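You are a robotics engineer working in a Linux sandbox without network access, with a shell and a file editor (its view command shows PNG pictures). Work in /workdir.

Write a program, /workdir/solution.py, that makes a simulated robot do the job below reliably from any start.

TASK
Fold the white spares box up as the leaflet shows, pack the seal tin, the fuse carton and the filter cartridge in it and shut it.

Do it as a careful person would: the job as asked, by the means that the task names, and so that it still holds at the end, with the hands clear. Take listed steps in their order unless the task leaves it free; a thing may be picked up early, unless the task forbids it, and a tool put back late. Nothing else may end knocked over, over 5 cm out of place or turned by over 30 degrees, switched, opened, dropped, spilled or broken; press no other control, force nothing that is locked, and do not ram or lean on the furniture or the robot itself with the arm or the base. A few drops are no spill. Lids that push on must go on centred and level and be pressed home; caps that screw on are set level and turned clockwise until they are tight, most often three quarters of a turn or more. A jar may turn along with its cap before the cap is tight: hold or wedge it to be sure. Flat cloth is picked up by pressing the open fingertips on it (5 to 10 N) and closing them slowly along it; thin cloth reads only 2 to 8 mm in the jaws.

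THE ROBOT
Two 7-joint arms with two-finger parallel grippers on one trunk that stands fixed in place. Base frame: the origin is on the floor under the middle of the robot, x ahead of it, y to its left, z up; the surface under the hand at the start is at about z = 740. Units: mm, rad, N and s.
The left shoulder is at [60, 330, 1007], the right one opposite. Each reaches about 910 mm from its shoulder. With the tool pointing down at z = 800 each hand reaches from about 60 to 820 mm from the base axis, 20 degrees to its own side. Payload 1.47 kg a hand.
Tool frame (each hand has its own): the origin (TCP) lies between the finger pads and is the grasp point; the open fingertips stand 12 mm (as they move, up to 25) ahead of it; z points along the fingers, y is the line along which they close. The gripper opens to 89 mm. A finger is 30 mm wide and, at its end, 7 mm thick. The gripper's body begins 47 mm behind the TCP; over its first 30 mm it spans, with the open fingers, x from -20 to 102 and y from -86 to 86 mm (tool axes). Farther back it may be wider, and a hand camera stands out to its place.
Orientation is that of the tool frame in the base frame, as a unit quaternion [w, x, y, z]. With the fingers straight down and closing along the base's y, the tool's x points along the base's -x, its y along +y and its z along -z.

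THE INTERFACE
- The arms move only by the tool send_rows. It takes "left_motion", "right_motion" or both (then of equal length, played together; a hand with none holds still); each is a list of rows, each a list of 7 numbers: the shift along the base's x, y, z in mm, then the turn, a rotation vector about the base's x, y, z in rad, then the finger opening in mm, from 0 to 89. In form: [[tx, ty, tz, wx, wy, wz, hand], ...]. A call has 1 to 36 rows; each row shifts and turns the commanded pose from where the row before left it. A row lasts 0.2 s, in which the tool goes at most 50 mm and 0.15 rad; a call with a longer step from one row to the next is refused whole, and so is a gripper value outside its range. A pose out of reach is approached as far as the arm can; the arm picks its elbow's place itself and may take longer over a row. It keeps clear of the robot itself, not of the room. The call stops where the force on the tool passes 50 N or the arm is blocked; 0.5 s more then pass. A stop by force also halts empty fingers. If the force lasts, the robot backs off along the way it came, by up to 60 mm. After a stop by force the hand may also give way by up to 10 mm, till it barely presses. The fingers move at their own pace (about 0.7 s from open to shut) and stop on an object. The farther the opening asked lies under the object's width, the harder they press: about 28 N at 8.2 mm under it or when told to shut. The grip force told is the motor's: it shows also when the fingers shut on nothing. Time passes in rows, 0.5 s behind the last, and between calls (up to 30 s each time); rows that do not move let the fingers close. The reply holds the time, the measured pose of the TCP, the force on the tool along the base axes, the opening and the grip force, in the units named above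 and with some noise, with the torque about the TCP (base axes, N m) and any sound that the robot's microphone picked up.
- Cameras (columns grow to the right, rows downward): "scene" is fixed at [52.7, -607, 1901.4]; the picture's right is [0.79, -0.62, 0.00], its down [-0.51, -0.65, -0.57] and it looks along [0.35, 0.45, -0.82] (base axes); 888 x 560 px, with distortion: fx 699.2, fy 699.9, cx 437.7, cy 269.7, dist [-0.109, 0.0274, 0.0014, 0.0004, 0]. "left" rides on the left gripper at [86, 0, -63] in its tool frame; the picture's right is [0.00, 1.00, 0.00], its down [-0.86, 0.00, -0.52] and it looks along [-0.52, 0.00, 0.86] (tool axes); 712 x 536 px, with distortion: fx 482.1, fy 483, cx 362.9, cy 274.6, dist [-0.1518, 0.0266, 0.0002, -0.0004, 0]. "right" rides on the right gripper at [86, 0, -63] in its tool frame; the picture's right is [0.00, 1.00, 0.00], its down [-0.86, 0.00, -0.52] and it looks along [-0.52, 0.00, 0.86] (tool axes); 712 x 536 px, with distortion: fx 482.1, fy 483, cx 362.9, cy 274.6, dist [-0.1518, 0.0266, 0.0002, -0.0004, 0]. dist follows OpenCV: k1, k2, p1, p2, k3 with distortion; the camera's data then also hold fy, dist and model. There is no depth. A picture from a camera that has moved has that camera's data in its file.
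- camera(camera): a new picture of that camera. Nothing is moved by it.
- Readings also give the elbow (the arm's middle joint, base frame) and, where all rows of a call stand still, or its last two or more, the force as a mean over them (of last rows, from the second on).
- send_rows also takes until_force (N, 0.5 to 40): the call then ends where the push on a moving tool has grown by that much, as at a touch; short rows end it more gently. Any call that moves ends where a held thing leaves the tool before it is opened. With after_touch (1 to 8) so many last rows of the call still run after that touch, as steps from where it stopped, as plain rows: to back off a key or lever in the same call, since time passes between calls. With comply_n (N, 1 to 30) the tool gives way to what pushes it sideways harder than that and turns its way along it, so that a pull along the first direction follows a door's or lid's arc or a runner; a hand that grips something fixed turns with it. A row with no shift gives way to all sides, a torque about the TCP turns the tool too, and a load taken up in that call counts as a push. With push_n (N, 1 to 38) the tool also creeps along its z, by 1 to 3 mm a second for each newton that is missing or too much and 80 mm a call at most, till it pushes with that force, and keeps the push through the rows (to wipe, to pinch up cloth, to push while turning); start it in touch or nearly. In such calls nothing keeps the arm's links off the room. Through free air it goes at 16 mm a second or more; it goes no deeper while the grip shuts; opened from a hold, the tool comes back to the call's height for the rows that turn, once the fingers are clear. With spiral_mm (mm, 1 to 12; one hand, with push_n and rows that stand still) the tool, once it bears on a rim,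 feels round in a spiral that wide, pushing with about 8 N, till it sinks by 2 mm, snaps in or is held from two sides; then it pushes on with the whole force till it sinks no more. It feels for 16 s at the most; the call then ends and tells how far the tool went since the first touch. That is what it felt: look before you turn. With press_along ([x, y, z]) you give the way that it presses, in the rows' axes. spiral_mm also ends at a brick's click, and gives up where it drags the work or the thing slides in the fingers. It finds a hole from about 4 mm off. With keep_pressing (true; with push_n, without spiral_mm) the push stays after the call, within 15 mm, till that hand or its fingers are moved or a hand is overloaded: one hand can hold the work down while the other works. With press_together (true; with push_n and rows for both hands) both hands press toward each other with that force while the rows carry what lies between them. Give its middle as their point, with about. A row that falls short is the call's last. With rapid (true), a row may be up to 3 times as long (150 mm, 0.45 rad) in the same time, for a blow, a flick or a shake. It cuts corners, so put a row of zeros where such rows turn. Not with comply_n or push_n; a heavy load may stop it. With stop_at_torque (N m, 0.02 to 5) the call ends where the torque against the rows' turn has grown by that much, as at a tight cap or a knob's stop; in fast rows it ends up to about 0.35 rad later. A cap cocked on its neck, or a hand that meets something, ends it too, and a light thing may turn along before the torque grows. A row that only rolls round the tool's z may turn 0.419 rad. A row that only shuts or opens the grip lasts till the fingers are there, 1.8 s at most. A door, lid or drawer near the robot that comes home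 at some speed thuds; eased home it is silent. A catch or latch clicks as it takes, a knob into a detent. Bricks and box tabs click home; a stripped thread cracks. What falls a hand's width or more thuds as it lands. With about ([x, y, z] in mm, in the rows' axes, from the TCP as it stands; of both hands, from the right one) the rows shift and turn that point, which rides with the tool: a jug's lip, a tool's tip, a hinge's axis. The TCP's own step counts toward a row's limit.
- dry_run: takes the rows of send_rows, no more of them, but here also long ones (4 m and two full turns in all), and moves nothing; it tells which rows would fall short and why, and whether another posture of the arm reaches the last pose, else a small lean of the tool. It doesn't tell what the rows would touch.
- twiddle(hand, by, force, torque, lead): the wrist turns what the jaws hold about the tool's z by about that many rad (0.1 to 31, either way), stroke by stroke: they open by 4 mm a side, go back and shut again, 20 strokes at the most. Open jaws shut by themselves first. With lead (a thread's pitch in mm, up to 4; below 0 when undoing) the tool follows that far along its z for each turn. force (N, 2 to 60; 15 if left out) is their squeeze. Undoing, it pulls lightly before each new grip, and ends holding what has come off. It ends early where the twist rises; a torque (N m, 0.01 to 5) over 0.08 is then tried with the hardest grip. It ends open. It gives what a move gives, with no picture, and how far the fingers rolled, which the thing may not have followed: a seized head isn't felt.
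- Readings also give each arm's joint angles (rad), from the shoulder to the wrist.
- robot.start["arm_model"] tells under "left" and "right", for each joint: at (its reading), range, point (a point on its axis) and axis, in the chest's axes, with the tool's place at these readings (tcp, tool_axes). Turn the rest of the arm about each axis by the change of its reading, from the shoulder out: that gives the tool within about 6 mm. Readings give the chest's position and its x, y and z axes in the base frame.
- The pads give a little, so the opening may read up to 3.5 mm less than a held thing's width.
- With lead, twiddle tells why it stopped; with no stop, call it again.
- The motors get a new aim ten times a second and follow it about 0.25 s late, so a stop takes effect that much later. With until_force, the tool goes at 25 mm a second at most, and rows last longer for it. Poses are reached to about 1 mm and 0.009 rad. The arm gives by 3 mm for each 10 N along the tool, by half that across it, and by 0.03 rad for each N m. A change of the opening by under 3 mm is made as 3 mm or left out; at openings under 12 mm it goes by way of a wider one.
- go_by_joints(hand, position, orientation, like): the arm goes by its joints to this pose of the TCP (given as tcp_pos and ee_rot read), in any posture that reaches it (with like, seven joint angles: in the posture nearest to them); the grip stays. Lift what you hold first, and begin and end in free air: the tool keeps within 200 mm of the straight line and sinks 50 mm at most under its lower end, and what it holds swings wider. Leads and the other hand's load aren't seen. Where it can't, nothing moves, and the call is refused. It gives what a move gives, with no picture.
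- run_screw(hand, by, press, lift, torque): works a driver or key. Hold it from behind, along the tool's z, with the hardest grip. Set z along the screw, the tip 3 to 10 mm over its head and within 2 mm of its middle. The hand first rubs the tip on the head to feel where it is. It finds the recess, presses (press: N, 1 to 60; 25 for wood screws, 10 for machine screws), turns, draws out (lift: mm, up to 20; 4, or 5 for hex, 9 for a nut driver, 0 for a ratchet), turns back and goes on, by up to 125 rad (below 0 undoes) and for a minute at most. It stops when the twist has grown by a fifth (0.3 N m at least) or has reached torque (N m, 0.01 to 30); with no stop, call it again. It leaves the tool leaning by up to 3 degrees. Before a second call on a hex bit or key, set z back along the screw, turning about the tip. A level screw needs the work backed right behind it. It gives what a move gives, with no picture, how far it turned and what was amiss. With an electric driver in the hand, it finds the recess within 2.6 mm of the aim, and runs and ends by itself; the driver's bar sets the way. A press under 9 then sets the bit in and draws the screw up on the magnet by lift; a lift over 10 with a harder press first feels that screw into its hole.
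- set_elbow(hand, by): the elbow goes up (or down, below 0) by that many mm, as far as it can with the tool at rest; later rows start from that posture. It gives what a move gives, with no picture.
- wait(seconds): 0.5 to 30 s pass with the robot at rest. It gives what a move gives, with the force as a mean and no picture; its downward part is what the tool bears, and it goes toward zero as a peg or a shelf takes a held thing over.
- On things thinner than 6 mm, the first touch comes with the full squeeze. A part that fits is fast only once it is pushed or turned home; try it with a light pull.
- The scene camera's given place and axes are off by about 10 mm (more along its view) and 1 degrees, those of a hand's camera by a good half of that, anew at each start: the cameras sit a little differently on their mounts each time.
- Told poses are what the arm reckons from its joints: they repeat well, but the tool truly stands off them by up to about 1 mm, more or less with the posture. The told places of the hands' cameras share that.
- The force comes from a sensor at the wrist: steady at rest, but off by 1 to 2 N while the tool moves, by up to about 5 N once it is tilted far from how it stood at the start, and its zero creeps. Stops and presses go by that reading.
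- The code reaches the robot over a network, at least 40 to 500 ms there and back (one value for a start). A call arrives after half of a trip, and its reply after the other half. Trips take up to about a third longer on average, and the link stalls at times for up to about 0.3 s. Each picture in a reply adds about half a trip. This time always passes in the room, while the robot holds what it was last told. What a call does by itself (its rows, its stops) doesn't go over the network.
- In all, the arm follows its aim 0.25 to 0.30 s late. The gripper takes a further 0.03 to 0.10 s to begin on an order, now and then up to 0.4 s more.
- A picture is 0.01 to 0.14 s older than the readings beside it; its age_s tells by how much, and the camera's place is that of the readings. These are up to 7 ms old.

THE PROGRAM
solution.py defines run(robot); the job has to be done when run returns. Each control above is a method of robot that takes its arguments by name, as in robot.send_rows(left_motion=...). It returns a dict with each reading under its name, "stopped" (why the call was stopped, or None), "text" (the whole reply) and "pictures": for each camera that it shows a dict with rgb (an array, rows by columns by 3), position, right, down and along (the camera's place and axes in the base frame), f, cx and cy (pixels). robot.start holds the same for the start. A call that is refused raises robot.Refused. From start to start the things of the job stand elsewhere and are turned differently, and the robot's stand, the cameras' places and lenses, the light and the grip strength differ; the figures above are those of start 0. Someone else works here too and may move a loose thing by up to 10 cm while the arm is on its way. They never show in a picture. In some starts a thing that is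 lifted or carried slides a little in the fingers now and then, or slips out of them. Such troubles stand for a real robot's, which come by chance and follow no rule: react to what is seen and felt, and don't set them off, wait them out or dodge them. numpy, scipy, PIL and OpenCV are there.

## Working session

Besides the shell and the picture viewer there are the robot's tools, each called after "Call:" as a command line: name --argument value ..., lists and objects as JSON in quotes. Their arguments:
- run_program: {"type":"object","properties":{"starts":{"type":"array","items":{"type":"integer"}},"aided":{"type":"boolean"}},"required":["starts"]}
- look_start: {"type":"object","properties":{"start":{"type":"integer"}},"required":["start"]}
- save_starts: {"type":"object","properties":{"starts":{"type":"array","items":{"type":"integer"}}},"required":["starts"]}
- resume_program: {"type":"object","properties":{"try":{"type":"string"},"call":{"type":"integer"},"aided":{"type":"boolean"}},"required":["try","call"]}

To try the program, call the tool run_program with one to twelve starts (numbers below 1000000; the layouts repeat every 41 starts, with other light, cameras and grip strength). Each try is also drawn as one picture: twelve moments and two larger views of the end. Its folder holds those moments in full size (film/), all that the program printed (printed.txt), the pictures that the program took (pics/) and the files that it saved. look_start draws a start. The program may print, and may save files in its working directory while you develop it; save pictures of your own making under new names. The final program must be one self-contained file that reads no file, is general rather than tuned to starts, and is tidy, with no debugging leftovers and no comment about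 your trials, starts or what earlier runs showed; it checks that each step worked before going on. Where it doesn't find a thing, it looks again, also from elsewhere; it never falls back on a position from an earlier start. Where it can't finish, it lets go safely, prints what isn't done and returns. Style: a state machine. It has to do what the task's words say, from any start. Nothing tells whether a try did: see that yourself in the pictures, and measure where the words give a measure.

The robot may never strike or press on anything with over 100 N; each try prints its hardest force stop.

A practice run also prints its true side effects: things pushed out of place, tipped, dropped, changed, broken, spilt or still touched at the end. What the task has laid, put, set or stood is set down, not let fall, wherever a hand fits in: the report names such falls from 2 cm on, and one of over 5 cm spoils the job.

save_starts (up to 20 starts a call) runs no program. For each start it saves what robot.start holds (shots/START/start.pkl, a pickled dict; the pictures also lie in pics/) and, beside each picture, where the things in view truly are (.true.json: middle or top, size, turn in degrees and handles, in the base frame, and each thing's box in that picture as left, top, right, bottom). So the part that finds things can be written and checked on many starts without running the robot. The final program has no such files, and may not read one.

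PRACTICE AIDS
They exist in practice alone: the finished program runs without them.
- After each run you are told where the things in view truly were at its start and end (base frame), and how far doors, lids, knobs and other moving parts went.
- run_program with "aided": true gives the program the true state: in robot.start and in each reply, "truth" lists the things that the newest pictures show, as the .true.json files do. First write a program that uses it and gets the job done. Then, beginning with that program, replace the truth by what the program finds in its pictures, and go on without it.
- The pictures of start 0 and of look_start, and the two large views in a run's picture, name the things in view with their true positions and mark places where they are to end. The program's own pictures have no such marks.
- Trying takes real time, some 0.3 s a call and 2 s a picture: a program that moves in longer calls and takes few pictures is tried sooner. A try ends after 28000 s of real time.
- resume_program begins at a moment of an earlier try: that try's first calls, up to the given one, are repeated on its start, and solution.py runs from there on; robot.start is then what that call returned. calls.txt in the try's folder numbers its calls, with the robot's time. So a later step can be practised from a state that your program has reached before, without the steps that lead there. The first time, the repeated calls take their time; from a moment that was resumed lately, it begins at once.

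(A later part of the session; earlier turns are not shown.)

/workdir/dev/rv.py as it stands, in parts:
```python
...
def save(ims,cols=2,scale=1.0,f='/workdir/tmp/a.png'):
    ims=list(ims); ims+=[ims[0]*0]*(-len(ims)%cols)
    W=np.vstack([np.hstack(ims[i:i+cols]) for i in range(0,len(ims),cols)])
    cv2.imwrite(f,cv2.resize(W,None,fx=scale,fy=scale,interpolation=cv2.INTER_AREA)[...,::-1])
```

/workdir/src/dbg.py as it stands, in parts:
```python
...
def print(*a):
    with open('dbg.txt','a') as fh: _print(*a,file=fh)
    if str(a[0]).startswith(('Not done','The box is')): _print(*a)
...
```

View /tmp/m122.png

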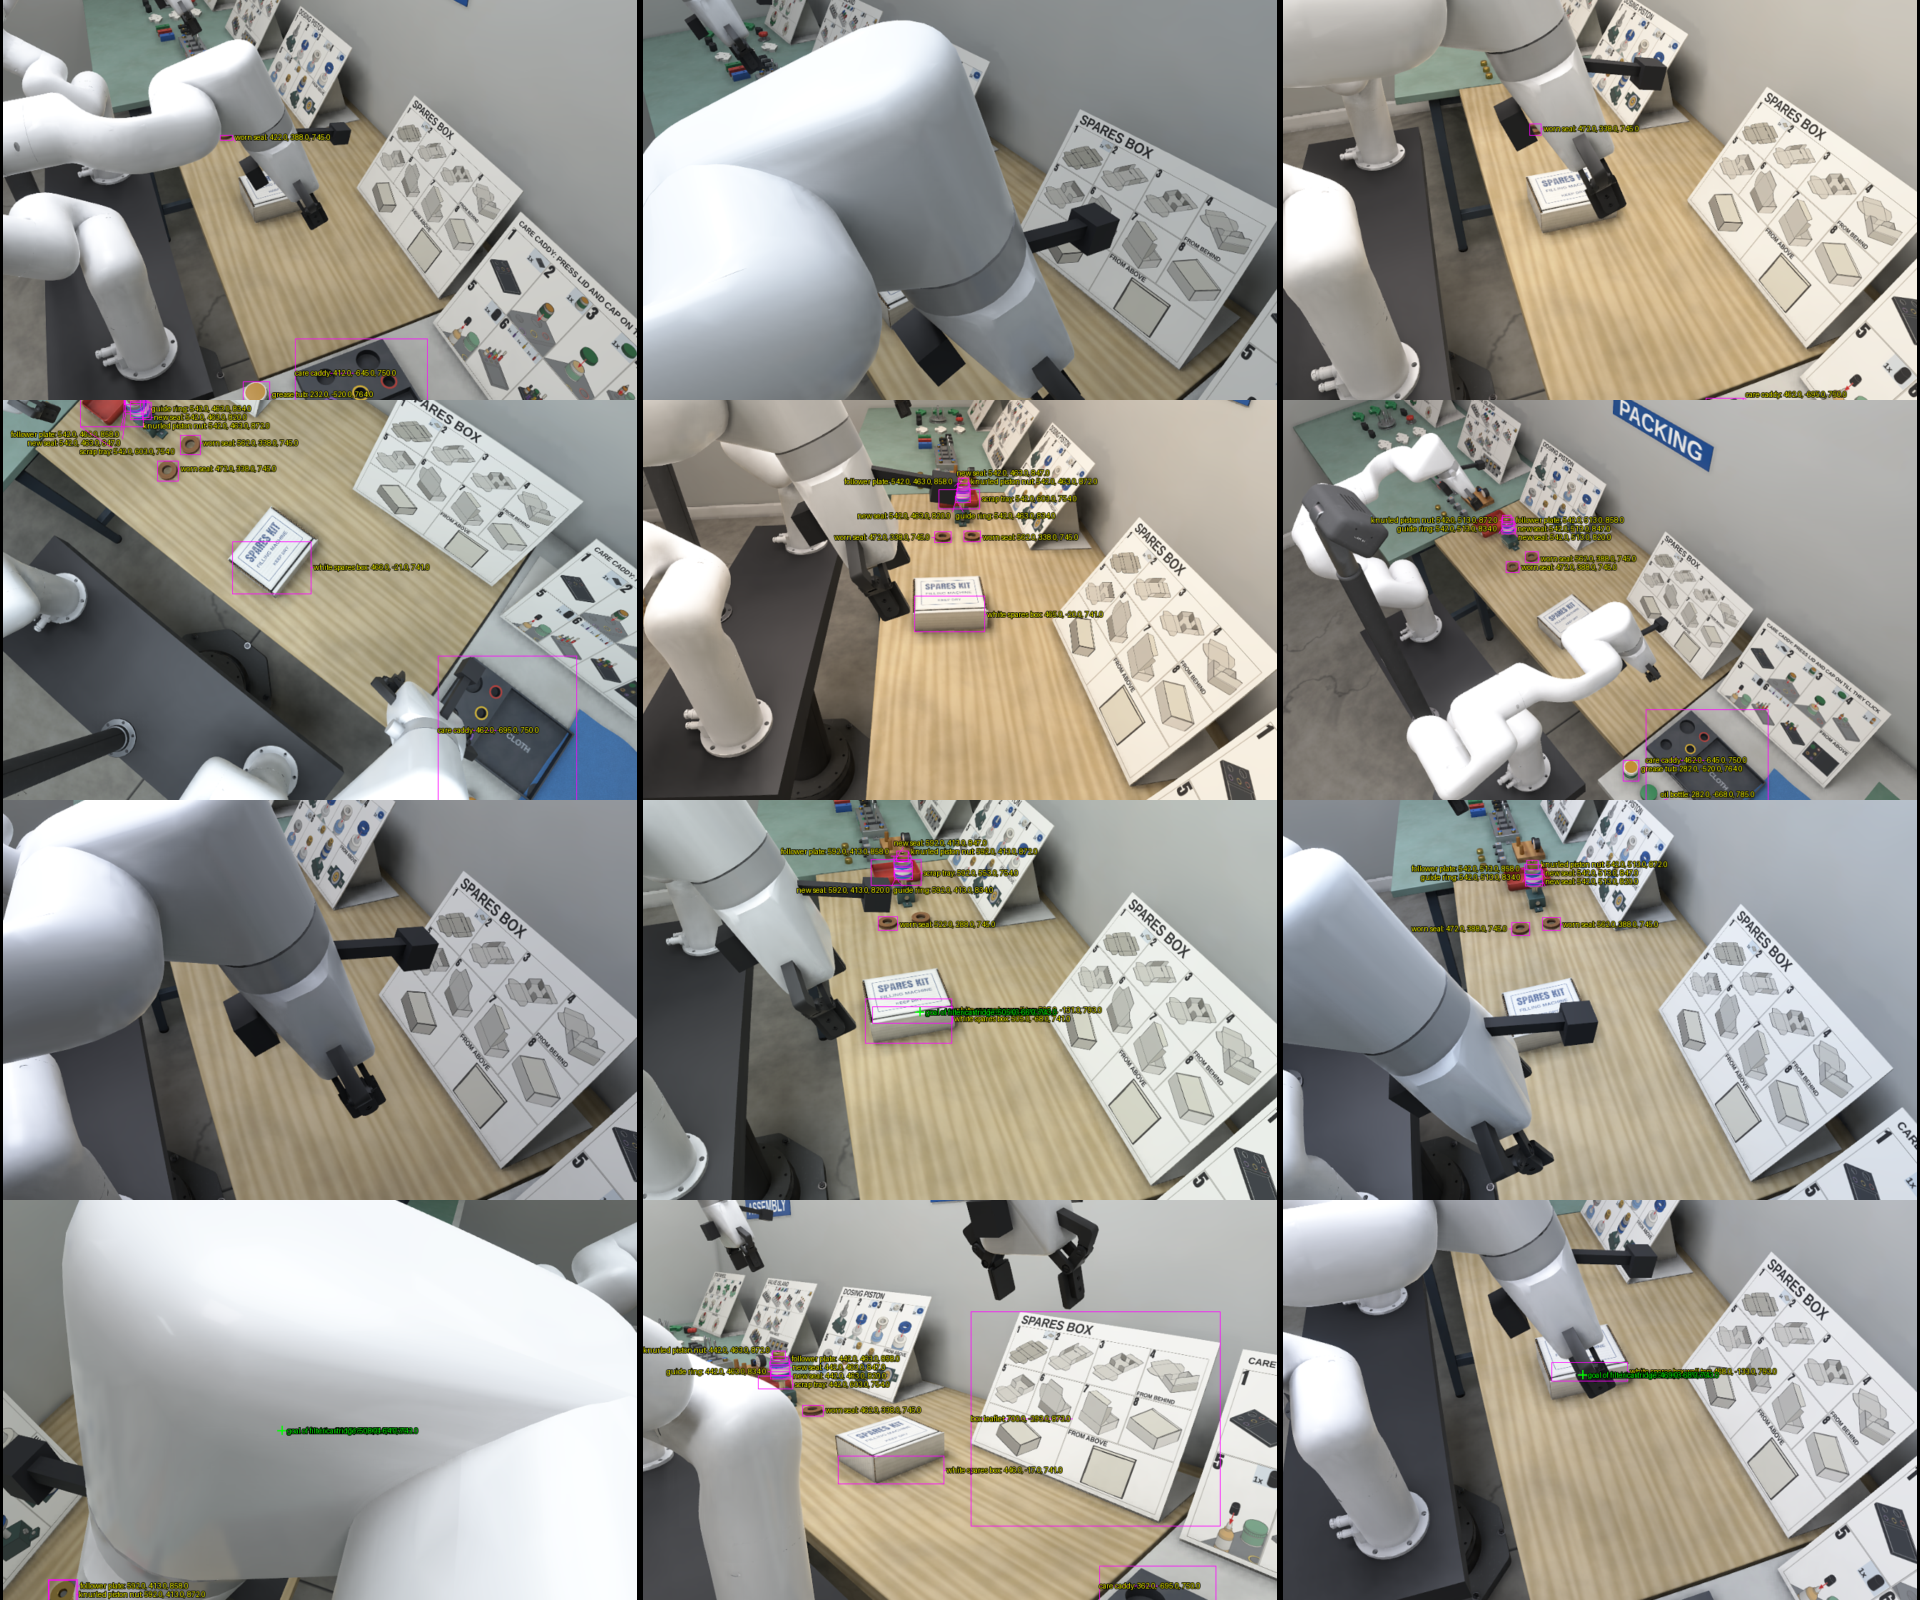

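```bash
cd /workdir; python -c "
from PIL import Image, ImageDraw
import glob
ds=sorted(glob.glob('runs/122_start*'))
out=Image.new('RGB',(480*4,362*3))
for i,d in enumerate(ds):
    ps=sorted(glob.glob(d+'/pics/*.png')+glob.glob(d+'/pics/*.jpg'))
    ps=[p for p in ps if 'scene' not in p]
    print(d, ps[-2:])
    im=Image.open(ps[-1]).convert('RGB').resize((480,362))
    ImageDraw.Draw(im).text((5,5),d[-9:],fill=(255,0,0))
    out.paste(im,((i%4)*480,(i//4)*362))
out.save('/tmp/m122b.png')
"
```

```text
runs/122_start2050 ['runs/122_start2050/pics/343_right.png', 'runs/122_start2050/pics/345_left.png']
runs/122_start2053 ['runs/122_start2053/pics/482_right.png', 'runs/122_start2053/pics/484_left.png']
runs/122_start2054 ['runs/122_start2054/pics/387_right.png', 'runs/122_start2054/pics/390_left.png']
runs/122_start2055 ['runs/122_start2055/pics/371_right.png', 'runs/122_start2055/pics/373_left.png']
runs/122_start2056 ['runs/122_start2056/pics/363_right.png', 'runs/122_start2056/pics/365_left.png']
runs/122_start2057 ['runs/122_start2057/pics/356_right.png', 'runs/122_start2057/pics/359_left.png']
runs/122_start2058 ['runs/122_start2058/pics/416_right.png', 'runs/122_start2058/pics/419_left.png']
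runs/122_start2059 ['runs/122_start2059/pics/382_right.png', 'runs/122_start2059/pics/384_left.png']
runs/122_start2060 ['runs/122_start2060/pics/388_right.png', 'runs/122_start2060/pics/391_left.png']
runs/122_start2061 ['runs/122_start2061/pics/375_right.png', 'runs/122_start2061/pics/377_left.png']
runs/122_start2062 ['runs/122_start2062/pics/382_right.png', 'runs/122_start2062/pics/384_left.png']
runs/122_start2063 ['runs/122_start2063/pics/388_right.png', 'runs/122_start2063/pics/390_left.png']
```

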